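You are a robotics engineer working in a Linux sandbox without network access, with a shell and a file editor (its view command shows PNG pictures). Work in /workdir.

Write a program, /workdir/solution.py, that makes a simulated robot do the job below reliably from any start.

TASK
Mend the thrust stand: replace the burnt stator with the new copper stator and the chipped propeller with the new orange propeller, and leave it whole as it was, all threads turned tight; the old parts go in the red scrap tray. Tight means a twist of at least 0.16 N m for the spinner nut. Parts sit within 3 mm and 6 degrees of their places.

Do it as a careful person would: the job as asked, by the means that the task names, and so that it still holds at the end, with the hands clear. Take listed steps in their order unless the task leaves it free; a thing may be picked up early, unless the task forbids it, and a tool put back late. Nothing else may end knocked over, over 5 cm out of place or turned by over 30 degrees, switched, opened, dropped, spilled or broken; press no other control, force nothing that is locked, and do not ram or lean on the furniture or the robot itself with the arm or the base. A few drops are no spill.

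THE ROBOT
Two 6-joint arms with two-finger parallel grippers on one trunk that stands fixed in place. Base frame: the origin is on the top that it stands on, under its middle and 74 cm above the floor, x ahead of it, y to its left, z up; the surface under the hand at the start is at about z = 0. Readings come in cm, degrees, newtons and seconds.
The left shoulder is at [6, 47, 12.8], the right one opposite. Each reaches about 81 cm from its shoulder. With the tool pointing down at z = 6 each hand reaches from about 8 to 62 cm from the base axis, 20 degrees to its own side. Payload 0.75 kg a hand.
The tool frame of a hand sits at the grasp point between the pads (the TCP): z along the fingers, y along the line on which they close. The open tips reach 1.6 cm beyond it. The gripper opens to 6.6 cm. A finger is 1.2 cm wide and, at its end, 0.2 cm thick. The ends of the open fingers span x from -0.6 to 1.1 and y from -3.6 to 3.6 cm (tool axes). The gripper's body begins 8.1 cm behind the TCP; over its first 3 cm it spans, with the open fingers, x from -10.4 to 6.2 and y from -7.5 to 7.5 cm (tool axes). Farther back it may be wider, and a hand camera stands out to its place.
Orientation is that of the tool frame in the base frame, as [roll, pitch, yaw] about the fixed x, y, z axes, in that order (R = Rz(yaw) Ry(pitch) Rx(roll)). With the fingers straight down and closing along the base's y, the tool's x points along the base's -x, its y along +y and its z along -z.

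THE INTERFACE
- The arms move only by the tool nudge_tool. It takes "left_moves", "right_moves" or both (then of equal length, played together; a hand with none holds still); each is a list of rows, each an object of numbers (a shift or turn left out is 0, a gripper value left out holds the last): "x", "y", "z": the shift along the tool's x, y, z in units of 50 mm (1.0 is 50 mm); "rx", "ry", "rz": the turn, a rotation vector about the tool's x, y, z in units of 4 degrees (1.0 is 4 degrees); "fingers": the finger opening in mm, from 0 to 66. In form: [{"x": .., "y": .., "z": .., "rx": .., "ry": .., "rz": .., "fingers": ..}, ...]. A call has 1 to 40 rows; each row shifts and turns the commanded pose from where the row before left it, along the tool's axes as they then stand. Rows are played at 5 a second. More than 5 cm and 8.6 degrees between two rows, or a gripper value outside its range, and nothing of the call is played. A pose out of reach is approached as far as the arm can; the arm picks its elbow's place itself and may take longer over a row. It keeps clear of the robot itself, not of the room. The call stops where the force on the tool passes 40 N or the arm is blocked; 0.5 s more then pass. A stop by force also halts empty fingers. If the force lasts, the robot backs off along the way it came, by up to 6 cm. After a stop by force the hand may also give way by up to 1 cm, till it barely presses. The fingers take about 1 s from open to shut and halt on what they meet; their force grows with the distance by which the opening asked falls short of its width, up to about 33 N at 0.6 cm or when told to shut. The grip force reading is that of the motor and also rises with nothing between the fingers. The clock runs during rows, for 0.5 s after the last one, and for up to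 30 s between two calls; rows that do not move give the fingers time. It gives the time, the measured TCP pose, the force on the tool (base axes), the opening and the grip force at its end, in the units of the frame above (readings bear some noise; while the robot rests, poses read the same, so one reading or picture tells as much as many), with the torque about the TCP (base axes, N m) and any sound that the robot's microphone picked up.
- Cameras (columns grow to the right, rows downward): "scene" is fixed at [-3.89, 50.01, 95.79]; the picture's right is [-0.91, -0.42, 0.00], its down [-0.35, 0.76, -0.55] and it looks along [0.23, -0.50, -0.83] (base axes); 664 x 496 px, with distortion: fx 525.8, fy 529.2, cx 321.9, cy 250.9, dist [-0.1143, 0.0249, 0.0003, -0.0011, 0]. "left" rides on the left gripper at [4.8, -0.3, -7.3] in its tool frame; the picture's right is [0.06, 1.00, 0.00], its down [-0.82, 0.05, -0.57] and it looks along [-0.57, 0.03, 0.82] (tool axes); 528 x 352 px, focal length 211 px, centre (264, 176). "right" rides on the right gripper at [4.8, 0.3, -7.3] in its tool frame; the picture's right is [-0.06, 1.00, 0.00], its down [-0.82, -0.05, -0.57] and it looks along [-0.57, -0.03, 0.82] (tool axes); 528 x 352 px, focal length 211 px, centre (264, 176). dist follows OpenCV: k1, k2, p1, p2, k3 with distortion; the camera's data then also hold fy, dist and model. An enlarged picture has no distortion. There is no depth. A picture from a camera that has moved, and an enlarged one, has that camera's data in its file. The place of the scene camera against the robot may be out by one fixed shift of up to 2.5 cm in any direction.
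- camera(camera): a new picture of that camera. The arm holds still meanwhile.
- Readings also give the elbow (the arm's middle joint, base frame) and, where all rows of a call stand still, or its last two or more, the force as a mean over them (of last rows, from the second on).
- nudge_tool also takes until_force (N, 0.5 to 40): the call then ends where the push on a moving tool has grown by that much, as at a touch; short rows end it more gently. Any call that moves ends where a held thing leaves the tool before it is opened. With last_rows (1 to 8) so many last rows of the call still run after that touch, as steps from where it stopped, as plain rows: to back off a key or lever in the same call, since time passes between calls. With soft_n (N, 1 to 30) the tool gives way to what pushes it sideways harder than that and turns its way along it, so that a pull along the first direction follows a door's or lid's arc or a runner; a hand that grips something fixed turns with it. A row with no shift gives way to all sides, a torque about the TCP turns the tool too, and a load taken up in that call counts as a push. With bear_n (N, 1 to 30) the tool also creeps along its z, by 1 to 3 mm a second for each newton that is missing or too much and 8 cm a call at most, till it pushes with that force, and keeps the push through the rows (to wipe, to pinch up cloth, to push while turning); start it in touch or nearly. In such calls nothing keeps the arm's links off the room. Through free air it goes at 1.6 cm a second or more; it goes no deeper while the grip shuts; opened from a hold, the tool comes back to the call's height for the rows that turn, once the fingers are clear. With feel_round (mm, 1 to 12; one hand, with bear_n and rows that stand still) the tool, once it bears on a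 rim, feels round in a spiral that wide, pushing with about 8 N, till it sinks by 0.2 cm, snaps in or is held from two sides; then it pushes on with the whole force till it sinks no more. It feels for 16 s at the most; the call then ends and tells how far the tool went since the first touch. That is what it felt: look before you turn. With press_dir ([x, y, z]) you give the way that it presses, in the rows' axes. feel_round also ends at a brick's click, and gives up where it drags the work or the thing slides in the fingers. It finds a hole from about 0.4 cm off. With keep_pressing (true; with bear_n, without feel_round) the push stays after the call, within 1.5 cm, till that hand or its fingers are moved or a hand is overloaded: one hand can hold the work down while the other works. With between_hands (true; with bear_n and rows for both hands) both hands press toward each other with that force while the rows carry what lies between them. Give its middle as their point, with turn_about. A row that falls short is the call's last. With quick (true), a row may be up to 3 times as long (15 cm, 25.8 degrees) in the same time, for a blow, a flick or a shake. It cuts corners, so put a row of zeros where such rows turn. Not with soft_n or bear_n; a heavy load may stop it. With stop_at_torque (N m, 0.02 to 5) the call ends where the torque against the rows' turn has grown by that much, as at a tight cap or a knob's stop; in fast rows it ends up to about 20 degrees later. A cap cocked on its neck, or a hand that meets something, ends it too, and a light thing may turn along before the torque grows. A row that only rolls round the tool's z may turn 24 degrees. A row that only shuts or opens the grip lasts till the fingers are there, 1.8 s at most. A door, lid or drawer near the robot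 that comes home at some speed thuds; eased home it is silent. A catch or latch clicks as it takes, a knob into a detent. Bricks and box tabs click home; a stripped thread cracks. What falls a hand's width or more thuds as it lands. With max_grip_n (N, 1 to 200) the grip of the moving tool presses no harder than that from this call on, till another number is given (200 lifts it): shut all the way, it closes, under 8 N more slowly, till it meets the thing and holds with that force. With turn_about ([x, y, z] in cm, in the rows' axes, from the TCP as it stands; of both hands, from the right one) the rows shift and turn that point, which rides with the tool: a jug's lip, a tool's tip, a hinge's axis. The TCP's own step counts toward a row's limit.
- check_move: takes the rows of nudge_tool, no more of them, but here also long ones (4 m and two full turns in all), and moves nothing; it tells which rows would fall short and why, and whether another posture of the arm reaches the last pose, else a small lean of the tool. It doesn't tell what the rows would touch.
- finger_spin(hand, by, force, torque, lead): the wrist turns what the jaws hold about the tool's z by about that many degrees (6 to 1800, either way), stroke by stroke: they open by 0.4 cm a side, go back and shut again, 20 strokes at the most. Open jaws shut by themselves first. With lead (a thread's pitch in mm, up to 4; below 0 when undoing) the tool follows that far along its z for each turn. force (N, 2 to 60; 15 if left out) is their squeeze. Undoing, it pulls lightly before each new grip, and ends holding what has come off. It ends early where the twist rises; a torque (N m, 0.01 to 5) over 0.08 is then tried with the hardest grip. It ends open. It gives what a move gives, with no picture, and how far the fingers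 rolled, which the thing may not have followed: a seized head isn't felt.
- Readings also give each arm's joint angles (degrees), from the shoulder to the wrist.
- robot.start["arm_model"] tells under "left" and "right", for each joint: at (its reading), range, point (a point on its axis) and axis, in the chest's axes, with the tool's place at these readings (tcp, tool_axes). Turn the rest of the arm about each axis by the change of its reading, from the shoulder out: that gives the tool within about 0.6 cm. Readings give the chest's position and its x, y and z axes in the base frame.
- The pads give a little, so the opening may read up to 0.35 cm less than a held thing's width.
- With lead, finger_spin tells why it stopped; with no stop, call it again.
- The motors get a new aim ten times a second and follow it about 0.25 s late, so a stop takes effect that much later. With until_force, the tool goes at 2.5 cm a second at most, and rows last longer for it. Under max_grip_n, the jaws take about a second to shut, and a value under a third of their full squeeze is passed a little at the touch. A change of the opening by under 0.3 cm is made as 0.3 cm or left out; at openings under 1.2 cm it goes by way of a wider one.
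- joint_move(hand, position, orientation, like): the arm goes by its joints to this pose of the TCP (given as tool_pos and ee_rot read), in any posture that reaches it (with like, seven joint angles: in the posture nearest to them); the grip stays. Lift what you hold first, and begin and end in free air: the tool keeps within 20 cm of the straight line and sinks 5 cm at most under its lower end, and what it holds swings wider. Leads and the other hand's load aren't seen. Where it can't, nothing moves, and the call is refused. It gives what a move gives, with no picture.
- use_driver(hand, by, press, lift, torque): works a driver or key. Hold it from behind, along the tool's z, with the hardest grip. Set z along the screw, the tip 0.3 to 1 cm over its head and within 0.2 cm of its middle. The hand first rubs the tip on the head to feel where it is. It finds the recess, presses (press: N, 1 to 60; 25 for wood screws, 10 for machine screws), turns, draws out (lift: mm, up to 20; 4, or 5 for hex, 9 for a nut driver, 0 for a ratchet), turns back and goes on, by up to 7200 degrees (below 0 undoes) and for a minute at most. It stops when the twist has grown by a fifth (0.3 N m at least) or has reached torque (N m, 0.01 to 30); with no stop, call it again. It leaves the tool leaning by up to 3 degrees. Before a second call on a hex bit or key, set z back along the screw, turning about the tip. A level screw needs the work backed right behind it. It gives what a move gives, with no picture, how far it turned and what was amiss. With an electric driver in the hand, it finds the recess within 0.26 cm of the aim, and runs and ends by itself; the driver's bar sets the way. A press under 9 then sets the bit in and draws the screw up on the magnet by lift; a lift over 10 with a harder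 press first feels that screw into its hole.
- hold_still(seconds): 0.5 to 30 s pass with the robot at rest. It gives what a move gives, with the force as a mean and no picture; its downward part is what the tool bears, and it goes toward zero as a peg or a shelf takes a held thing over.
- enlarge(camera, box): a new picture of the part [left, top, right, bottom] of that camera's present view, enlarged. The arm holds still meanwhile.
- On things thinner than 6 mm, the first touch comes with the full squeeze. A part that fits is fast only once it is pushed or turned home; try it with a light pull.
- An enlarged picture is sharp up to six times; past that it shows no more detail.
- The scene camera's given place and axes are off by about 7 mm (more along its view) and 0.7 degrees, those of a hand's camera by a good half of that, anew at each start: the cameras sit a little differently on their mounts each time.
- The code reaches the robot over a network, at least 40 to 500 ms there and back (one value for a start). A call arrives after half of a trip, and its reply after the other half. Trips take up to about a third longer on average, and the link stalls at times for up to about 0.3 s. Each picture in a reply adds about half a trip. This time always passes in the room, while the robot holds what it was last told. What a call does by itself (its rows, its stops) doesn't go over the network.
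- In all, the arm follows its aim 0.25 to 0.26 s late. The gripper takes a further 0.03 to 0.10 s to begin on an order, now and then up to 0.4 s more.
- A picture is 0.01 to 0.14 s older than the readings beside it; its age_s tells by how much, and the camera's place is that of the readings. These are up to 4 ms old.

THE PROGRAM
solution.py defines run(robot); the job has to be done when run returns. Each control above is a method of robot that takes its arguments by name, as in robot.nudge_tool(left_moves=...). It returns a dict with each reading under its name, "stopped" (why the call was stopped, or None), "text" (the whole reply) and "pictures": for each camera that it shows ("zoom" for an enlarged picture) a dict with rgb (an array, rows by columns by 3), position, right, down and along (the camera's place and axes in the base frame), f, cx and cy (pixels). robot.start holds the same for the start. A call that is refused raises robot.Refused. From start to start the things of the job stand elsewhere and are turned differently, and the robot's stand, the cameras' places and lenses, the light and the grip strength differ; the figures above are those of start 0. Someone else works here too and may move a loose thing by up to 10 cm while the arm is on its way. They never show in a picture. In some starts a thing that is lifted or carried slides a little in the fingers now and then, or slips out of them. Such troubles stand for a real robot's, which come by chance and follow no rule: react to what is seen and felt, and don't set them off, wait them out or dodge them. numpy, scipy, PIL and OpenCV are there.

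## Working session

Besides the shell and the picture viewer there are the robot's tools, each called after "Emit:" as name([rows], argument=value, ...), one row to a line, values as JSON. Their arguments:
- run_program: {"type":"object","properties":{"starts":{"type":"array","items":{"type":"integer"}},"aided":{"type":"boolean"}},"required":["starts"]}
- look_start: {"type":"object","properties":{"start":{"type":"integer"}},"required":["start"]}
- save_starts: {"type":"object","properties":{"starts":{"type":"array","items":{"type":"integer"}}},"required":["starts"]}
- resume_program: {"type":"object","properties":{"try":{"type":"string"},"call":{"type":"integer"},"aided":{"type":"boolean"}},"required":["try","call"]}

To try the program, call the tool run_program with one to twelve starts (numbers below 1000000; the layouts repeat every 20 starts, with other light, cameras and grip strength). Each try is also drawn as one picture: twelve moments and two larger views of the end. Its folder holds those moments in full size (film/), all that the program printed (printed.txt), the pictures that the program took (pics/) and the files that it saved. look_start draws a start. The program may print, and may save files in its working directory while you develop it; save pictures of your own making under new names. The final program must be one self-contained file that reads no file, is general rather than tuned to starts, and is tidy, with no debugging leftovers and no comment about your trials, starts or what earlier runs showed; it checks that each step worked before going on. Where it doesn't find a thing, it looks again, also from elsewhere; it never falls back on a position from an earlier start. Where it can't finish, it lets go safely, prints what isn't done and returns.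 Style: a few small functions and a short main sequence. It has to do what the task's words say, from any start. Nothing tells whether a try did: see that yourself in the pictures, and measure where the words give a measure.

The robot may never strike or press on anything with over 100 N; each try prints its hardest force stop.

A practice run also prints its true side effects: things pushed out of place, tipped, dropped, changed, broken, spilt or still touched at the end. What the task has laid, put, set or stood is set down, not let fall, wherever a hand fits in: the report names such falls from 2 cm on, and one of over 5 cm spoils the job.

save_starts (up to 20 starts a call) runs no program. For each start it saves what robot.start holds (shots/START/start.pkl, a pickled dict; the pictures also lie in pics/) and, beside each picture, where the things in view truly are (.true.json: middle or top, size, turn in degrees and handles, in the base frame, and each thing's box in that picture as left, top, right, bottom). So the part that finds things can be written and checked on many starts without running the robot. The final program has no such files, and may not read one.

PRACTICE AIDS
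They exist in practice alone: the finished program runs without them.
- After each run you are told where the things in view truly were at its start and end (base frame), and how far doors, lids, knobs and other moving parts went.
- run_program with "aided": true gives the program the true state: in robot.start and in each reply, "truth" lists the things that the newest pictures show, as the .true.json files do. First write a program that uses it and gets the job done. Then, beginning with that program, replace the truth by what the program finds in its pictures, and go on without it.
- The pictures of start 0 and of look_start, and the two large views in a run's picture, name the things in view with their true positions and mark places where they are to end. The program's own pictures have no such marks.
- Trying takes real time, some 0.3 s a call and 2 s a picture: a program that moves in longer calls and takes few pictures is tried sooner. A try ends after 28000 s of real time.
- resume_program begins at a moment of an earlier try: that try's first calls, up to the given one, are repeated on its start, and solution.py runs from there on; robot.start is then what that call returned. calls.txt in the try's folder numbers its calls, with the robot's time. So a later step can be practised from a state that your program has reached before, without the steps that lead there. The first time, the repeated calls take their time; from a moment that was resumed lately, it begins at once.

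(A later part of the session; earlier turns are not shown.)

View /tmp/m.png

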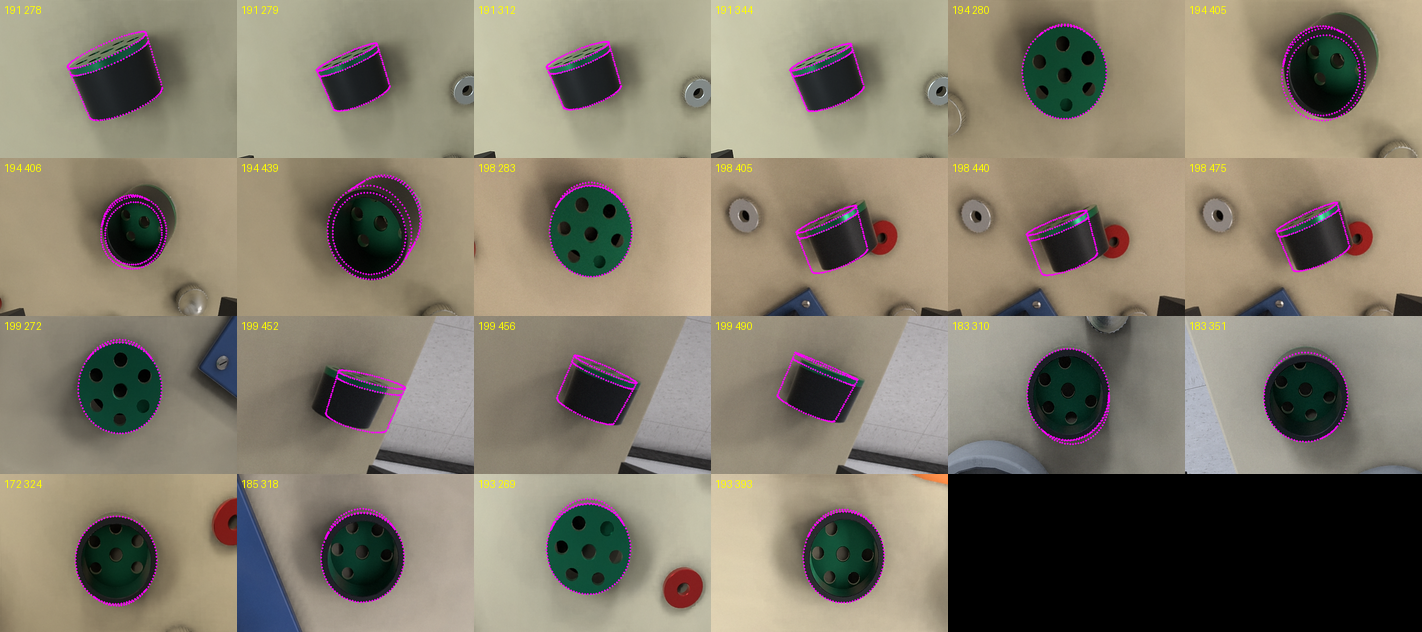

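```bash
cd /workdir; ls; wc -l src/*.py; diff -r src dev/v9 | head -100; cat dev/mk.sh
```

```text
__pycache__
dev
out.txt
pics
runs
shots
solution.py
src
start0
  396 src/a_base.py
  314 src/b_arm.py
  377 src/c_bench.py
  321 src/d_job.py
 1408 total
diff -r src/a_base.py dev/v9/a_base.py
157d156
< BELL_CAP = [(2.585, 3.27, ALL), (2.585, 2.85, ALL)]
191,200d189
< def bell_outline(eye):
<     """The edges of the motor bell, from whichever side it is seen."""
<     (r, top, _), (_, seam, _) = BELL_CAP
<     half = np.degrees(np.arccos(r / max(r + 0.01, norm(eye[:2]))))
<     rims = [(r, top, ALL if eye[2] > top else (-half, half)), (r, seam, (-half, half))]
<     rims += [(r, 0, ALL), (r - 0.33, 0, ALL)] if eye[2] < 0 else [(r, 0, (-half, half))]
<     sides = [segment(*carry(turned(heading(eye) + a), [(r, 0, 0), (r, 0, top)]), 20) for a in (-half, half) if half > 30]
<     return joined([rim_outline(rims, eye)] + sides)
< 
< 
256a246
> BELL_CAP = [(2.585, 3.27, ALL), (2.585, 2.85, ALL)]
384,396d373
< 
<     def tumbled_bell(self, point):
<         """The pose in which the bell rests near a point of the table, whichever way up, and a score."""
<         field, fits = self.edge_field(0.1 * self.f / norm(point - self.pose[:3, 3])), []
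<         shifts = np.array(list(product(np.arange(-2, 2.1, 0.2), np.arange(-2, 2.1, 0.2), [0])))
<         for yaw, tilt in [(0, 0), (0, 180), *product(range(0, 360, 10), (20, 40, 90, 140, 160))]:
<             pose = frame(point, (0, 0, yaw)) @ frame(turn=(0, tilt, 0)) @ frame((0, 0, -BELL.height / 2))
<             pose = raised(pose, abs(pose[2, [0, 2]]) @ [BELL.width / 2, BELL.height / 2])
<             scores = self.agreement(field, bell_outline(carry(inv(pose), self.pose[:3, 3])), pose, shifts)
<             pose = frame(shifts[scores.argmax()]) @ pose
<             cap, rim = (self.circles(green, pose, [2.45], z).mean() for z in (3.1, 0.1))
<             fits.append((scores.max() + 0.2 * (cap - rim), pose))
<         return self.locate(bell_outline, max(fits, key=lambda fit: fit[0])[1], 0.2, 0.3, 8.0)
#!/bin/bash
cd /workdir; dev/build.sh src/a_base.py src/b_arm.py src/c_bench.py src/d_job.py dev/debug.py "$@"; python3 -c "import runpy; runpy.run_path('solution.py')"
```

```bash
cd /workdir; cat src/a_base.py
```

```text
"""Mends the thrust stand: takes its stack apart, swaps stator and propeller, and builds it up again.

A View finds known outlines in a picture, an Arm moves a hand and learns the errors of its readings, the Bench keeps a
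map of the table and chooses places and grasps, and the Job handles the parts. The main sequence is at the end.

Lengths are in cm and angles in degrees. A pose is a 4 x 4 matrix; that of a part lies in the middle of its foot.
"""
from collections import Counter
from contextlib import suppress
from dataclasses import dataclass, replace
from functools import cached_property
from itertools import islice, product
from typing import Callable

import cv2
import numpy as np
from numpy.linalg import inv, norm
from scipy.optimize import least_squares, minimize
from scipy.spatial.distance import cdist


class Failed(Exception):
    """A step cannot be done."""


class Lost(Failed):
    """A part is not where it should be."""


class Stuck(Failed):
    """A hand does not get to where it should go."""


# ---------------------------------------------------------------- geometry

def frame(shift=(0, 0, 0), turn=(0, 0, 0)):
    T = np.eye(4)
    T[:3, :3], T[:3, 3] = cv2.Rodrigues(np.radians(np.array(turn, float)))[0], shift
    return T


def turned(yaw):
    return frame(turn=(0, 0, yaw))


def raised(T, dz):
    return frame((0, 0, dz)) @ T


def turn_of(T):
    return np.degrees(cv2.Rodrigues(np.ascontiguousarray(T[:3, :3]))[0].ravel())


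def heading(v):
    return np.degrees(np.arctan2(v[1], v[0]))


def carry(T, points):
    return np.asarray(points, float) @ T[:3, :3].T + T[:3, 3]


def unit(v):
    return v / (norm(v, axis=-1, keepdims=True) + 1e-9)


def apart(A, B):
    """Distance between two poses as seen from above."""
    return norm(A[:2, 3] - B[:2, 3])


def upright(T):
    return T[2, 2] > 0.95


def angle_between(A, B):
    return norm(turn_of(A @ inv(B)))


def pose_of(position, *axes):
    u, _, vt = np.linalg.svd(np.transpose(axes))
    T = frame(position)
    T[:3, :3] = u @ vt
    return T


# ---------------------------------------------------------------- colours

def ratio(rgb, a, b):
    return np.log((rgb[..., a] + 8) / (rgb[..., b] + 8))


def blue(rgb):
    return (ratio(rgb, 2, 0) > 0.45) & (ratio(rgb, 2, 1) > 0.15)


def green(rgb):
    return (ratio(rgb, 1, 0) > 0.25) & (ratio(rgb, 1, 2) > 0.02)


def red(rgb):
    return (ratio(rgb, 0, 1) > 0.55) & (ratio(rgb, 1, 2) < 0.3)


def orange(rgb):
    return (ratio(rgb, 0, 1) > 0.25) & (ratio(rgb, 1, 2) > 0.35)


def warm(rgb):
    return (ratio(rgb, 0, 1) > 0.18) & (ratio(rgb, 0, 1) < 1)


def copper(rgb):
    return (ratio(rgb, 0, 1) > 0.27) & (ratio(rgb, 1, 2) > 0.18)


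def grey(rgb):
    return (abs(ratio(rgb, 0, 1)) < 0.3) & (abs(ratio(rgb, 1, 2)) < 0.35)


def dark(rgb):
    return grey(rgb) & (rgb.max(-1) < 110)


def patches(mask, least):
    """The connected patches of a mask that have at least so many pixels."""
    _, labels, stats, _ = cv2.connectedComponentsWithStats(mask.astype(np.uint8), connectivity=4)
    return mask & (stats[labels, cv2.CC_STAT_AREA] >= least)


def even(rgb):
    smooth = cv2.GaussianBlur(np.log(rgb + 12), (0, 0), 1.0)
    return np.hypot(*np.gradient(smooth, axis=(0, 1))).max(-1) < 0.025


def table_tint(rgb):
    """The ratio of red to blue in which a camera shows the table, the yellowest of the wide and light surfaces."""
    return np.percentile(cv2.blur(ratio(rgb, 0, 2), (5, 5))[even(rgb) & grey(rgb) & (rgb.max(-1) > 80)], 80)


def bare(rgb, beige):
    """The pixels of a picture that show the empty table, whose tint is beige."""
    tint, light, smooth = cv2.blur(np.dstack([ratio(rgb, 0, 1), ratio(rgb, 1, 2)]), (5, 5)), rgb.max(-1), even(rgb)
    sure = smooth & grey(rgb) & (light > 80) & (abs(tint.sum(-1) - beige) < 0.06)
    if sure.sum() < 1000:
        return np.zeros_like(sure)
    alike = (norm(tint - np.median(tint[sure], axis=0), axis=-1) < 0.1) & (light > 0.5 * np.median(light[sure]))
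    return patches(smooth & alike, 400)


# ---------------------------------------------------------------- shapes

ALL, NEAR, FAR = (-180, 180), (-70, 70), (110, 250)  # arcs of a rim, counted from the side that faces the camera
PLATE = np.array([6.5, 10.5, 0.7])  # half width, half length and height of the stand's plate
TRAY, TRAY_FLOOR = np.array([8.5, 14.0, 3.0]), 0.4  # the same for the scrap tray, and the height of its floor
SHAFT_TOP = 14.2
SHAFT_RIMS = [(0.29, SHAFT_TOP, ALL), (0.4, 14.0, ALL)]
BELL_CAP = [(2.585, 3.27, ALL), (2.585, 2.85, ALL)]
TUBE_TOP, THREAD_TOP, PITCH = 9.5, 14.0, 0.125
FINGER = np.array([(1.09, 0.84, 0.18), (0.79, 0.18, 1.68), (0.79, 0, 1.68), (-0.19, 0, 1.65), (-1.11, 0.25, -0.85)])


def joined(curves):
    return [np.vstack(c) for c in zip(*curves)]


def segment(a, b, n):
    a, b = np.array(a, float), np.array(b, float)
    return np.linspace(a, b, n + 2)[1:-1], np.tile(b - a, (n, 1))


def rim_outline(rims, eye):
    """Points and tangents of rims (radius, height, arc) round the z axis, for a camera at eye."""
    curves = []
    for r, z, (first, last) in rims:
        a = np.radians(heading(eye) + np.linspace(first, last, int((last - first) / 15 * (1 + r)), endpoint=False))
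        curves.append((np.c_[r * np.cos(a), r * np.sin(a), z + 0 * a], np.c_[-np.sin(a), np.cos(a), 0 * a]))
    return joined(curves)


def dome_outline(eye):
    """The far contour of the spinner nut's dome."""
    t = np.sin(np.linspace(0, 1.5, 300))
    r, z = 1.327 * (1 - t ** 1.9) ** 0.6, 1.39 + 2.01 * t
    a = np.radians(np.linspace(95, 265, 48))
    facing = np.gradient(z) * (norm(eye[:2]) * np.cos(a)[:, None] - r) - np.gradient(r) * (eye[2] - z)
    k, a = (facing > 0).argmax(1), a + np.radians(heading(eye))
    points = np.c_[r[k] * np.cos(a), r[k] * np.sin(a), z[k]]
    return points, np.gradient(points, axis=0)


def bell_outline(eye):
    """The edges of the motor bell, from whichever side it is seen."""
    (r, top, _), (_, seam, _) = BELL_CAP
    half = np.degrees(np.arccos(r / max(r + 0.01, norm(eye[:2]))))
    rims = [(r, top, ALL if eye[2] > top else (-half, half)), (r, seam, (-half, half))]
    rims += [(r, 0, ALL), (r - 0.33, 0, ALL)] if eye[2] < 0 else [(r, 0, (-half, half))]
    sides = [segment(*carry(turned(heading(eye) + a), [(r, 0, 0), (r, 0, top)]), 20) for a in (-half, half) if half > 30]
    return joined([rim_outline(rims, eye)] + sides)


def plate_outline(eye):
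    corners = PLATE * [(1, 1, 1), (-1, 1, 1), (-1, -1, 1), (1, -1, 1), (1, 1, 1)]
    sides = []
    for a, b in zip(corners, corners[1:]):
        drop = [0, 0, PLATE[2] * (np.cross(b - a, eye - a)[2] < 0)]
        sides.append(segment(a - drop, b - drop, 50))
    return joined(sides)


def finger_outline(gap):
    curves = []
    for s in (-1, 1):
        p = (FINGER + [0, gap / 2, 0]) * [1, s, 1]
        curves += [segment(*(p[i], p[i + 1])[::s], 12) for i in (0, 2, 3)]
    return joined(curves)


def bored(radius, height, bore, foot=True):
    """The rims of a chamfered disc with a hole."""
    outer = [(radius, height - 0.06, ALL), (radius - 0.06, height, NEAR)]
    inner = [(bore, height - 0.06, ALL), (bore + 0.06, height, FAR)]
    return outer + inner + [(radius, 0.06, NEAR)] * foot


@dataclass(eq=False)
class Part:
    name: str
    seat: float  # height of its foot on the stand
    height: float
    width: float  # where the fingers take it
    grip: float  # height of the fingertips over its foot
    rims: list
    colour: Callable
    face: float  # a radius at which its top shows that colour
    fold: int = 0  # how often its looks repeat in a turn; 0 if it is plain
    marks: tuple = ()  # the radii at which that shows
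    blade: float = 0.0  # how far it reaches along its x
    sheen: Callable = None  # the colour of its top, if light may wash that out
    hollow: float = 0.0  # how far over its foot the hole for the shaft begins
    ledges: tuple = ()  # other heights at which its foot may come to rest on the shaft
    domed: bool = False

    def outline(self, eye):
        return joined([rim_outline(self.rims, eye)] + ([dome_outline(eye)] if self.domed else []))

    @property
    def half(self):
        """Half its extent along its x and y."""
        return np.array([max(self.blade, self.width / 2), self.width / 2])

    def spine(self, pose):
        """Points along the part as it lies at a pose."""
        return carry(pose, [(x, 0, self.height) for x in np.linspace(-self.blade, self.blade, int(self.blade) * 2 + 1)])


NUT_RIMS = [(1.395, 1.37, (-80, 80)), (1.327, 1.39, (-80, 80)), (1.39, 0.05, NEAR)]
NUT = Part("spinner nut", 13.2, 3.4, 2.8, 0.45, NUT_RIMS, grey, 0.3, ledges=(THREAD_TOP,), domed=True)
WASHER = Part("red prop washer", 12.4, 0.7, 2.8, 0.2, bored(1.392, 0.7, 0.44), red, 0.9)
OLD_PROP = Part("chipped propeller", 11.3, 1.1, 2.0, 0.35, bored(0.994, 1.1, 0.44), dark, 0.75,
                fold=2, marks=(4, 5, 6, 7, 8), blade=11.4, sheen=grey)
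HUB = Part("knurled drive hub", 10.1, 1.2, 2.4, 0.3, bored(1.193, 1.2, 0.44), grey, 0.8)
BELL = Part("motor bell", 6.8, 3.3, 5.2, 1.6, bored(2.585, 3.3, 0.44, False), green, 1.0,
            fold=6, marks=(1.55, 1.7, 1.85), hollow=2.9)
OLD_STATOR = Part("burnt stator", 6.6, 2.4, 4.2, 1.0, bored(1.093, 2.4, 0.745, False), dark, 1.5,
                  fold=12, ledges=(TUBE_TOP,))
NEW_PROP = replace(OLD_PROP, name="new orange propeller", colour=orange, sheen=warm)
NEW_STATOR = replace(OLD_STATOR, name="new copper stator", colour=copper, marks=(1.4, 1.55, 1.7))


# ---------------------------------------------------------------- pictures

class View:
    """A picture of a hand camera, with the joint angles and the camera's pose at which it was taken."""

    def __init__(self, picture, q, pose, beige):
        self.rgb, self.q, self.pose, self.beige = picture["rgb"].astype(np.float32), q, pose, beige
        self.f, self.centre = picture["f"], np.array([picture["cx"], picture["cy"]]) - 0.5

    @cached_property
    def table(self):
        return bare(self.rgb, self.beige)

    def project(self, points, pose=None):
        d = carry(inv(self.pose if pose is None else pose), points)
        return self.centre + self.f * d[..., :2] / np.maximum(d[..., 2:], 1e-3)

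    def sample(self, uv, image=None):
        uv, image = uv.astype(np.float32), self.rgb if image is None else image.astype(np.float32)
        return cv2.remap(image, uv[..., 0], uv[..., 1], cv2.INTER_LINEAR)

    def shows(self, mask, points):
        """Whether a mask over the picture is set at these points of the room (rows by columns by 3)."""
        return self.sample(self.project(points), mask) > 0.5

    def edges(self, points, tangents, reach, test, pose):
        """The strongest edges that pass a colour test across an outline: its points, their pixels and the normals."""
        uv = self.project(points, pose)
        t = unit(self.project(points + 0.01 * tangents, pose) - uv)
        normal = np.stack([-t[:, 1], t[:, 0]], 1)
        s = np.arange(-reach - 3, reach + 3.01, 0.5)
        across = uv[:, None] + normal[:, None] * s[:, None]
        line, within = self.sample(across), self.sample(across, np.ones(self.rgb.shape[:2])) > 0.99
        inner, outer = line[:, :-12], line[:, 12:]
        slope = ((line[:, 7:-5] - line[:, 5:-7]) * unit(outer - inner)).sum(-1)
        score = slope * (test(inner, outer) & within[:, :-12] & within[:, 12:])
        i, k = np.arange(len(uv)), np.clip(score.argmax(1), 1, score.shape[1] - 2)
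        a, b, c = slope[i, k - 1], slope[i, k], slope[i, k + 1]
        ok = (score[i, k] > 8) & (b >= a) & (b >= c)
        found = uv + normal * (s[k + 6] + 0.25 * (a - c) / np.minimum(a - 2 * b + c, -1e-6))[:, None]
        return points[ok], found[ok], normal[ok]

    def misfit(self, edges, pose):
        points, found, normal = edges
        return ((self.project(points, pose) - found) * normal).sum(1)

    def fit_camera(self, pose, outline, test, spread):
        """The camera's pose that lays an outline on the picture's edges, and those edges (None if too few fit)."""
        x = np.zeros(6)
        moved = lambda x: pose @ frame(x[:3], x[3:])
        for reach in (40, 25, 12, 6, 3, 2):
            edges = self.edges(*outline(moved(x)[:3, 3]), reach, test, moved(x))
            misfit = lambda x: np.r_[self.misfit(edges, moved(x)), 0.5 * x / spread]
            x = least_squares(misfit, x, loss="cauchy", f_scale=reach / 4).x
        fits = len(edges[0]) >= 45 and np.median(abs(self.misfit(edges, moved(x)))) < 0.5
        return moved(x), edges if fits else None

    def edge_field(self, sigma):
        """The edges' directions as doubled angles, each weighted by how much it stands out from its surroundings."""
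        gy, gx = np.gradient(cv2.GaussianBlur(self.rgb, (0, 0), sigma) * sigma, axis=(0, 1))
        xx, yy, xy = (gx * gx).sum(-1), (gy * gy).sum(-1), (gx * gy).sum(-1)
        around = xx + yy + 2 * cv2.GaussianBlur(xx + yy, (0, 0), 2 * sigma + 2) + 6
        return (1.6 * np.dstack([xx - yy, 2 * xy]) / around[..., None]).astype(np.float32)

    def agreement(self, field, curve, pose, shifts=np.zeros((1, 3))):
        """How well an outline at a pose follows the picture's edges, for each shift of it."""
        points = carry(pose, curve[0])
        t = unit(self.project(carry(pose, curve[0] + 0.01 * unit(curve[1]))) - self.project(points))
        expected = np.c_[t[:, 1] ** 2 - t[:, 0] ** 2, -2 * t[:, 0] * t[:, 1]]
        return (self.sample(self.project(points + shifts[:, None]), field) * expected).sum(-1).mean(1)

    def locate(self, outline, pose, span, depth=0.7, tilt=0.0):
        """The pose near a guess at which an outline fits best, and a score.

        It is sought span far sideways and depth far along the line of sight; tilt is how far it may well lean."""
        pixels = self.f / norm(pose[:3, 3] - self.pose[:3, 3])
        for step in (max(0.08 if depth else 0.03, span / 20), 0.025):
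            curve = outline(carry(inv(pose), self.pose[:3, 3]))
            middle = frame(curve[0].mean(0))
            axes = np.array([pose[:3, 0], pose[:3, 1], 3 * (depth > 0) * unit((pose @ middle - self.pose)[:3, 3])])
            field, across = self.edge_field(max(0.7, 0.45 * step * pixels)), np.arange(-span, span + 0.01, step)
            shifts = np.array(list(product(across, across, np.arange(-depth / 3, depth / 3 + 0.01, step)))) @ axes
            pose = frame(shifts[self.agreement(field, curve, pose, shifts).argmax()]) @ pose
            span, depth = 2 * step, min(depth, 0.45)
        moved = lambda x: frame(0.02 * x[:3] @ axes) @ pose @ middle @ frame(turn=(*x[3:] * tilt, 0)) @ inv(middle)
        cost = lambda x: 0.002 * x[3:] @ x[3:] - self.agreement(field, curve, moved(x))[0]
        options = dict(initial_simplex=np.eye(6, 5, -1), xatol=0.05)
        best = minimize(cost, np.zeros(5), method="Nelder-Mead", options=options)
        return moved(best.x), -best.fun

    def hull_misfit(self, pixels, points):
        """By how many cm the convex outline of points of the room misses that of some pixels, all round."""
        ways = np.array([np.cos(np.radians(np.arange(0, 360, 10))), np.sin(np.radians(np.arange(0, 360, 10)))])
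        miss = (self.project(points) @ ways).max(0) - (pixels @ ways).max(0)
        return miss * norm(points[0] - self.pose[:3, 3]) / self.f

    def circles(self, colour, pose, radii, z):
        """Where circles round a pose show a colour: the share of the radii, for each degree."""
        a = np.radians(np.arange(360))
        points = np.array([np.c_[r * np.cos(a), r * np.sin(a), z + 0 * a] for r in radii])
        return self.shows(colour(self.rgb), carry(pose, points)).mean(0)

    def twist(self, part, pose):
        """By how much a part is turned against a pose, as far as its looks tell."""
        angles = np.radians(np.arange(360))
        share = self.circles(part.colour, pose, part.marks, part.height - (0.55 if part.blade else 0.05))
        share *= np.cos(angles) ** 2 if part.blade else 1  # the fingers stand beside the blades
        return np.angle(share @ np.exp(1j * part.fold * angles), deg=True) / part.fold

    def recognise(self, part, pose, span, depth, tilt, least):
        """The pose of a part near a guess; None if its shape scores too low or its colour does not bear it out."""
        pose, score = self.locate(part.outline, pose, span, depth, tilt)
        coloured = self.circles(part.sheen or part.colour, pose, [part.face], part.height - 0.05).mean()
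        return pose if score > least and coloured > 0.25 else None

    def tumbled_bell(self, point):
        """The pose in which the bell rests near a point of the table, whichever way up, and a score."""
        field, fits = self.edge_field(0.1 * self.f / norm(point - self.pose[:3, 3])), []
        shifts = np.array(list(product(np.arange(-2, 2.1, 0.2), np.arange(-2, 2.1, 0.2), [0])))
        for yaw, tilt in [(0, 0), (0, 180), *product(range(0, 360, 10), (20, 40, 90, 140, 160))]:
            pose = frame(point, (0, 0, yaw)) @ frame(turn=(0, tilt, 0)) @ frame((0, 0, -BELL.height / 2))
            pose = raised(pose, abs(pose[2, [0, 2]]) @ [BELL.width / 2, BELL.height / 2])
            scores = self.agreement(field, bell_outline(carry(inv(pose), self.pose[:3, 3])), pose, shifts)
            pose = frame(shifts[scores.argmax()]) @ pose
            cap, rim = (self.circles(green, pose, [2.45], z).mean() for z in (3.1, 0.1))
            fits.append((scores.max() + 0.2 * (cap - rim), pose))
        return self.locate(bell_outline, max(fits, key=lambda fit: fit[0])[1], 0.2, 0.3, 8.0)
```

```bash
cd /workdir; cat src/b_arm.py
```

```text
# ---------------------------------------------------------------- the arms

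TIP = np.array([0.25, 0.0, 1.65])  # the middle between the fingertips, in the tool frame
PLAY = np.array([0.13, 0.9, 0.4, 0.1, 0.17, 0.1])  # how far each joint trails its command
LOW, HIGH = np.array([-170, -70, 27, -120, 15, -168]), np.array([170, 66, 168, 120, 122, 168])
UPPER_ARM, UPRIGHT = 30.6, -11.3  # its length, and the shoulder's angle at which it stands straight up
SHOULDER = 12  # how far round the shoulder its housing may be in the way
CRUISE, OVER = 18.5, 31  # heights of the fingertips on their way, and where that passes tall things
POLE = np.array([(4.5 - 0.33 * z, 0, z) for z in range(9, 60, 2)])  # the middle of the robot's trunk


def tool_at(tips, yaw, lean=0.0):
    """The tool's pose with the fingertips at a point; the camera looks along yaw and the fingers lean that way."""
    return frame(tips, (0, 0, yaw)) @ frame(turn=(0, 180 - lean, 0)) @ frame(-TIP)


def rows_for(step):
    """The rows for a step of the tool: one, or as many as the limits of a row demand."""
    n = int(max(norm(step[:3, 3]) / 4.8, norm(turn_of(step)) / 8.3)) + 1
    knots = [frame(step[:3, 3] * i / n, turn_of(step) * i / n) for i in range(n + 1)]
    steps = [inv(a) @ b for a, b in zip(knots, knots[1:])]
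    return [dict(zip(("x", "y", "z", "rx", "ry", "rz"), np.r_[s[:3, 3] / 5, turn_of(s) / 4].tolist())) for s in steps]


def stated_pose(picture):
    return pose_of(picture["position"], picture["right"], picture["down"], picture["along"])


class Arm:
    """An arm with its camera. Its poses are true ones, as far as calibrate has found the errors of the readings."""

    def __init__(self, robot, side):
        self.robot, self.side, self.sign = robot, side, 1 if side == "left" else -1
        model, chest, used = robot.start["arm_model"][side], np.array(robot.start["chest position"]), [0, 1, 3, 4, 5, 6]
        self.zero, self.points = np.array(model["at"])[used], np.array(model["point"])[used] + chest
        self.axes, self.shoulder = unit(np.array(model["axis"])[used]), self.points[1]
        self.home = pose_of(model["tcp"] + chest, *model["tool_axes"])
        self.bias, self.bias_equations = np.zeros(3), [np.c_[0.3 * np.eye(3), np.zeros(3)]]
        self.read(robot.start)
        self.aim, self.way = self.q, np.zeros(6)
        self.mount = self.lens = inv(self.forward(self.q)[0]) @ stated_pose(robot.start["pictures"][side])
        self.error, self.plate_views = np.zeros(15), []
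        self.beige = table_tint(robot.start["pictures"][side]["rgb"].astype(np.float32))
        self.fingers_seen = 0.0  # the share of the fingers' outline that bears out the lens's pose on the hand
        self.edge = 0.0  # how far the table is known to reach on this arm's side; a wall may stand there
        self.tall = np.empty((0, 2))  # points of the table on which tall things stand
        self.part = self.held = None  # the part in the fingers and its pose in the tool frame

    # kinematics

    def forward(self, q):
        """The tool's pose as it is read at these joint angles, and its Jacobian."""
        T, axes, points = np.eye(4), [], []
        for axis, point, angle in zip(self.axes, self.points, q - self.zero):
            axes.append(T[:3, :3] @ axis)
            points.append(carry(T, point))
            joint = frame(turn=axis * angle)
            joint[:3, 3] = point - joint[:3, :3] @ point
            T = T @ joint
        T = T @ self.home
        return T, np.vstack([np.radians(np.cross(axes, T[:3, 3] - points)).T, np.transpose(axes)])

    def inverse(self, T, q):
        for _ in range(25):
            now, J = self.forward(q)
            miss = np.r_[T[:3, 3] - now[:3, 3], turn_of(T @ inv(now))]
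            if abs(miss).max() < 1e-3:
                return (q + 180) % 360 - 180
            step = np.linalg.solve(J.T @ J + 1e-5 * np.eye(6), J.T @ miss)
            q = q + step / max(1, abs(step[:5]).max() / 20)
        return None

    def swing(self, T):
        """Maps the fixed shift between the readings of the tool and of its camera to its effect at a pose."""
        return np.eye(3) - T[:3, :3] @ self.home[:3, :3].T

    def read(self, reply):
        roll, pitch, yaw = reply[self.side + "_ee_rot"]
        T = frame(reply[self.side + "_tool_pos"], (0, 0, yaw)) @ frame(turn=(0, pitch, 0)) @ frame(turn=(roll, 0, 0))
        joints = np.delete(reply[self.side + "_joint angles"], 2)
        q = self.inverse(frame(self.swing(T) @ self.bias) @ T, joints)
        self.q, self.gap, self.reply = joints if q is None else q, reply[self.side + "_finger_gap"], reply

    def camera_at(self, q, error=None):
        """The camera's true pose; the error holds offsets of the joints, the arm's foot and the camera's mount."""
        e = self.error if error is None else error
        return frame(e[6:9]) @ self.forward(q + e[:6])[0] @ self.lens @ frame(e[9:12], e[12:])

    def pose(self, q=None):
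        return self.camera_at(self.q if q is None else q) @ inv(self.lens)

    def load(self):
        """The pose of the part in the fingers."""
        return self.pose() @ self.held

    def joints_for(self, T, near=None):
        e = self.error
        if near is None:
            out = heading(T[:3, 3] - self.shoulder)
            near = np.array([-self.sign * out, 15, 80, 0, 85, self.sign * (heading(-T[:3, 0]) - out)])
        q = self.inverse(frame(-e[6:9]) @ T @ self.lens @ inv(self.lens @ frame(e[9:12], e[12:])), near)
        return None if q is None else q - e[:6]

    def farthest_back(self, swivel):
        """The least angle of the shoulder at which the elbow keeps off a wall at the table's edge."""
        room = max(3.5, self.edge - abs(self.shoulder[1]) - 7)
        return UPRIGHT - np.degrees(np.arcsin(room / max(room, UPPER_ARM * np.sin(np.radians(swivel)))))

    def reach(self, T, swinging=False):
        """The joint angles for a pose, or None if it is out of reach; if swinging, the elbow needs room all round."""
        q = self.joints_for(T) if norm(carry(T, (0, 0, -20)) - self.shoulder) < 63 else None
        if q is None or (q < LOW).any() or (q > HIGH).any():
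            return None
        return q if q[1] > self.farthest_back(90 if swinging else q[0]) else None

    def easiest(self, poses):
        """Of some poses, the one within reach that turns the last joint least."""
        return min(poses, key=lambda T: np.inf if self.reach(T) is None else abs(self.reach(T)[5]))

    def gate(self, T, within=np.inf, height=CRUISE):
        """A pose lifted for travelling, and drawn in, pushed out or set more upright as the reach demands."""
        tips, tilt = carry(T, TIP), np.degrees(np.cross(T[:3, 2], (0, 0, -1)))
        back, lifted = (self.shoulder - tips) * [1, 1, 0], np.maximum(tips, [-np.inf, -np.inf, height])
        wanted = max(0, norm(back) - within)
        ways = product(range(-24, int(norm(back)) - 8), (0, 0.3, 0.6, 1))
        ways = sorted(ways, key=lambda way: abs(way[0] - wanted) + 40 * way[1])
        gates = (frame(lifted + d * unit(back), share * tilt) @ frame(-tips) @ T for d, share in ways)
        return next((gate for gate in gates if self.reach(gate, swinging=True) is not None), frame(lifted - tips) @ T)

    def path_to(self, T, step):
        """Joint angles along the way to a pose, which curves round the shoulder."""
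        start, end = self.pose(), self.joints_for(T)
        if end is None:
            raise Stuck("the %s hand cannot reach its goal" % self.side)
        n = int(max(norm(T[:3, 3] - start[:3, 3]) / step, abs(end - self.q).max() / 5, angle_between(T, start) / 5)) + 1
        a, b = (complex(*(P[:3, 3] - self.shoulder)[:2]) for P in (start, T))
        path = []
        for s in np.arange(1, n + 1) / n:
            q, out = self.q + s * (end - self.q), a * (b / a) ** s
            between = self.pose(q)
            between[:3, 3] = *(self.shoulder[:2] + [out.real, out.imag]), start[2, 3] + s * (T[2, 3] - start[2, 3])
            exact = self.joints_for(between, q)
            q = q if exact is None else np.clip(exact, LOW - 4, HIGH + 3)
            path.append(np.r_[q[0], max(q[1], self.farthest_back(q[0]) - 1), q[2:]])
        return path

    # motion

    def nudge(self, rows, **options):
        """Plays rows and tells whether they ran to their end."""
        for first in range(0, len(rows), 40):
            self.read(self.robot.nudge_tool(**{self.side + "_moves": rows[first:first + 40]}, **options))
            halted = self.reply["stopped"] or "out of reach" in self.reply["text"]
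            if halted:
                self.aim, self.way = self.q, np.zeros(6)
                break
        if self.part and self.gap < self.part.width - 0.6:
            part, self.part = self.part, None
            raise Lost("the %s has slipped from the fingers" % part.name)
        return not halted

    def follow(self, path, free=True):
        """Leads each joint along a path by its play. Through free air, what it falls short is made up next time."""
        rows, last = [], self.q
        for q in path:
            moved = abs(q - last) > 0.02 + PLAY / 4
            self.way, last = np.where(moved, np.sign(q - last), self.way), np.where(moved, q, last)
            aim = q + PLAY * self.way
            rows += rows_for(inv(self.forward(self.aim)[0]) @ self.forward(aim)[0])
            self.aim = aim
        done = self.nudge(rows)
        if done and free:
            self.aim = self.aim - np.clip(path[-1] - self.q, -1, 1)
        return done

    def move(self, T, step=2.0, free=True):
        return self.follow(self.path_to(T, step), free)

    def dip(self, dz, free=True):
        """Moves the tool a little up or down by the shoulder alone, while friction holds the other joints in line."""
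        turn, n = np.eye(6)[1] * dz / self.forward(self.q)[1][2, 1], int(abs(dz) / 0.15) + 1
        self.way = np.zeros(6)
        return self.follow([self.q + turn * (i + 1) / n for i in range(n)], free)

    def settle(self, T, within=0.15, sideways=0.08):
        """Comes down on a pose, then trims the height by the shoulder and what is left sideways by the wrist."""
        if (self.pose() - T)[2, 3] > 0.8:
            self.move(raised(T, 0.5), 0.5)
        going = self.move(T, 0.1)
        for _ in range(9):
            miss = carry(T, TIP) - carry(self.pose(), TIP)
            if not going or (abs(miss[2]) < within and norm(miss[:2]) < sideways and angle_between(self.pose(), T) < 2):
                break
            if norm(miss[:2]) > max(0.4, sideways) or angle_between(self.pose(), T) > 2:
                going = self.move(T, 0.2)
            elif abs(miss[2]) > within:
                going = self.dip(miss[2])
            else:
                turn = 0.8 * np.linalg.solve(self.forward(self.q)[1][:2, 3:5], miss[:2])
                going = self.follow([self.q + s * np.r_[0, 0, 0, turn, 0] for s in (0.5, 1)])
        if norm(carry(T, TIP) - carry(self.pose(), TIP)) > 1.2:
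            raise Stuck("the %s hand does not get down to its goal" % self.side)

    def brushes(self, poses):
        """Whether the fingers or their load would come close to a tall thing at any of these poses or between them."""
        points = np.vstack([TIP, (0, -4, -6), (0, 4, -6), *(self.part.spine(self.held) if self.part else [])])
        swept = np.array([carry(T, points) for T in poses])
        swept = np.linspace(swept[:-1], swept[1:], 8).reshape(-1, 3)
        return cdist(swept[swept[:, 2] < OVER - 2, :2], self.tall).min(initial=np.inf) < 4

    def go_to(self, T):
        if norm((self.pose() - T)[:3, 3]) > 0.7 or angle_between(self.pose(), T) > 3:
            if not (self.move(T) or norm((self.pose() - T)[:3, 3]) < 2.5 or self.move(T)):
                raise Stuck("the %s hand is stopped on its way" % self.side)

    def travel(self, T):
        """Goes up, across and down to a pose; near the trunk it draws in, and near tall things it keeps high."""
        if apart(self.pose(), T) > 1.5 or angle_between(self.pose(), T) > 10:
            start, end = self.gate(self.pose()), self.gate(T)
            far = apart(start, end) > 8 or angle_between(start, end) > 30
            by_trunk = norm(np.linspace(start[:2, 3], end[:2, 3], 21) - POLE[5, :2], axis=1).min() < 18
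            self.go_to(start)
            for stop in [self.gate(start, 29), self.gate(end, 29), end] if far and by_trunk else [end]:
                if far and self.brushes([self.pose(q) for q in self.path_to(stop, 2.0)]):
                    self.go_to(self.gate(self.pose(), height=OVER))
                    self.go_to(self.gate(stop, height=OVER))
                self.go_to(stop)
        self.go_to(T)

    def park(self):
        T = self.gate(tool_at((32, 38 * self.sign, 24), 0))
        if apart(self.pose(), T) > 3:
            self.travel(T)

    def roll(self, to, pace=20, **options):
        """Turns the last joint alone, by pace degrees a row, to an angle counted clockwise from its middle."""
        angle = to + self.sign * self.aim[5]
        n = int(abs(angle) / pace) + 1
        self.aim = np.r_[self.aim[:5], -self.sign * to]
        return self.nudge([{"rz": float(angle / n / 4)}] * n, **options)

    def fingers(self, gap):
        self.part = None
        rows = [{"fingers": float(np.clip(10 * gap, 0, 66))}, {}]
        if not self.nudge(rows):
            self.nudge(rows)

    def shut_on(self, part):
        """Shuts the fingers and checks that they have met something as wide as the part."""
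        self.fingers(0)
        if not -0.5 < self.gap - part.width < 0.05:
            self.fingers(part.width + 1.6)
            raise Lost("the fingers have missed the %s" % part.name)
        self.part = part

    # sight

    def look(self, points=None, margin=0.0):
        """A view of all that the camera sees, or enlarged so as to show these points with a margin round them."""
        if points is None:
            picture = self.robot.camera(camera=self.side)["pictures"][self.side]
        else:
            whole = View(self.robot.start["pictures"][self.side], self.q, self.camera_at(self.q), self.beige)
            size = np.array(whole.rgb.shape[1::-1])
            uv = np.clip(whole.project(points), 0, size)
            pad = margin * whole.f / max(3, carry(inv(whole.pose), points)[:, 2].mean())
            half = size * np.clip(((np.ptp(uv, axis=0) / 2 + pad) / size).max(), 1 / 12, 1 / 2)
            middle = np.clip((uv.min(0) + uv.max(0)) / 2, half, size - half)
            box = np.r_[middle - half, middle + half].round().astype(int).tolist()
            picture = self.robot.enlarge(camera=self.side, box=box)["pictures"]["zoom"]
        T = stated_pose(picture) @ inv(self.mount)
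        self.bias_equations.append(np.c_[self.swing(T), T[:3, 3] - self.reply[self.side + "_tool_pos"]])
        equations = np.vstack(self.bias_equations)
        self.bias = np.linalg.lstsq(equations[:, :3], equations[:, 3], rcond=None)[0]
        q = self.inverse(T, self.q)
        self.q = self.q if q is None else q
        return View(picture, self.q, self.camera_at(self.q), self.beige)

    def look_at(self, part, pose, margin):
        return self.look(carry(pose, part.outline(carry(inv(pose), self.camera_at(self.q)[:3, 3]))[0]), margin)

    def find_fingers(self):
        """Learns from the fingers' outline how the camera sits on the hand, if they stand out better than before."""
        self.fingers(4.4)
        outline, lens = finger_outline(self.gap), self.mount
        against_light = lambda inner, outer: (inner.max(-1) < 100) & (outer.max(-1) > inner.max(-1) + 35)
        for margin in (5, 1):
            view = self.look(carry(self.camera_at(self.q) @ inv(lens), outline[0]), margin)
            lens, edges = view.fit_camera(lens, lambda eye: outline, against_light, np.repeat([0.5, 0.15], 3))
        share = 0 if edges is None else len(edges[0]) / len(outline[0])
        if share > self.fingers_seen and norm((lens - self.mount)[:3, 3]) < 4 and angle_between(lens, self.mount) < 2.5:
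            self.lens, self.fingers_seen = lens, share
        self.fingers(6.6)

    def calibrate(self, view, seen, stand, loose):
        """Fits the errors of the readings to one more view of the stand's plate, which it shows near the pose seen.

        Returns the stand's pose, which is fitted along with them if loose."""
        guess, beige = inv(seen) @ view.pose, self.beige
        on_table = lambda inner, outer: (ratio(inner, 0, 2) < beige - 0.45) & (abs(ratio(outer, 0, 2) - beige) < 0.16)
        pose, edges = view.fit_camera(guess, plate_outline, on_table, np.repeat([1.0, 3.0], 3))
        if edges is None or angle_between(pose, guess) > 12:
            return stand
        self.plate_views.append((view, edges))
        swivel, foot, place = (1, 0.5, 10) if loose else (2, 2, 1e-3)
        spread = np.r_[swivel, 1, 1, 3, 3, 3, foot, foot, 1, np.repeat([0.15, 0.3, place], 3)]
        moved = lambda x: stand @ frame((*x[15:17], 0), (0, 0, x[17]))
        camera = lambda view, x: inv(moved(x)) @ self.camera_at(view.q, x[:15])
        misfit = lambda x: np.concatenate([v.misfit(e, camera(v, x)) for v, e in self.plate_views] + [x / spread])
        x = least_squares(misfit, np.r_[self.error, 0, 0, 0], loss="soft_l1", x_scale=spread, max_nfev=25).x
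        self.error = x[:15]
        return moved(x)
```

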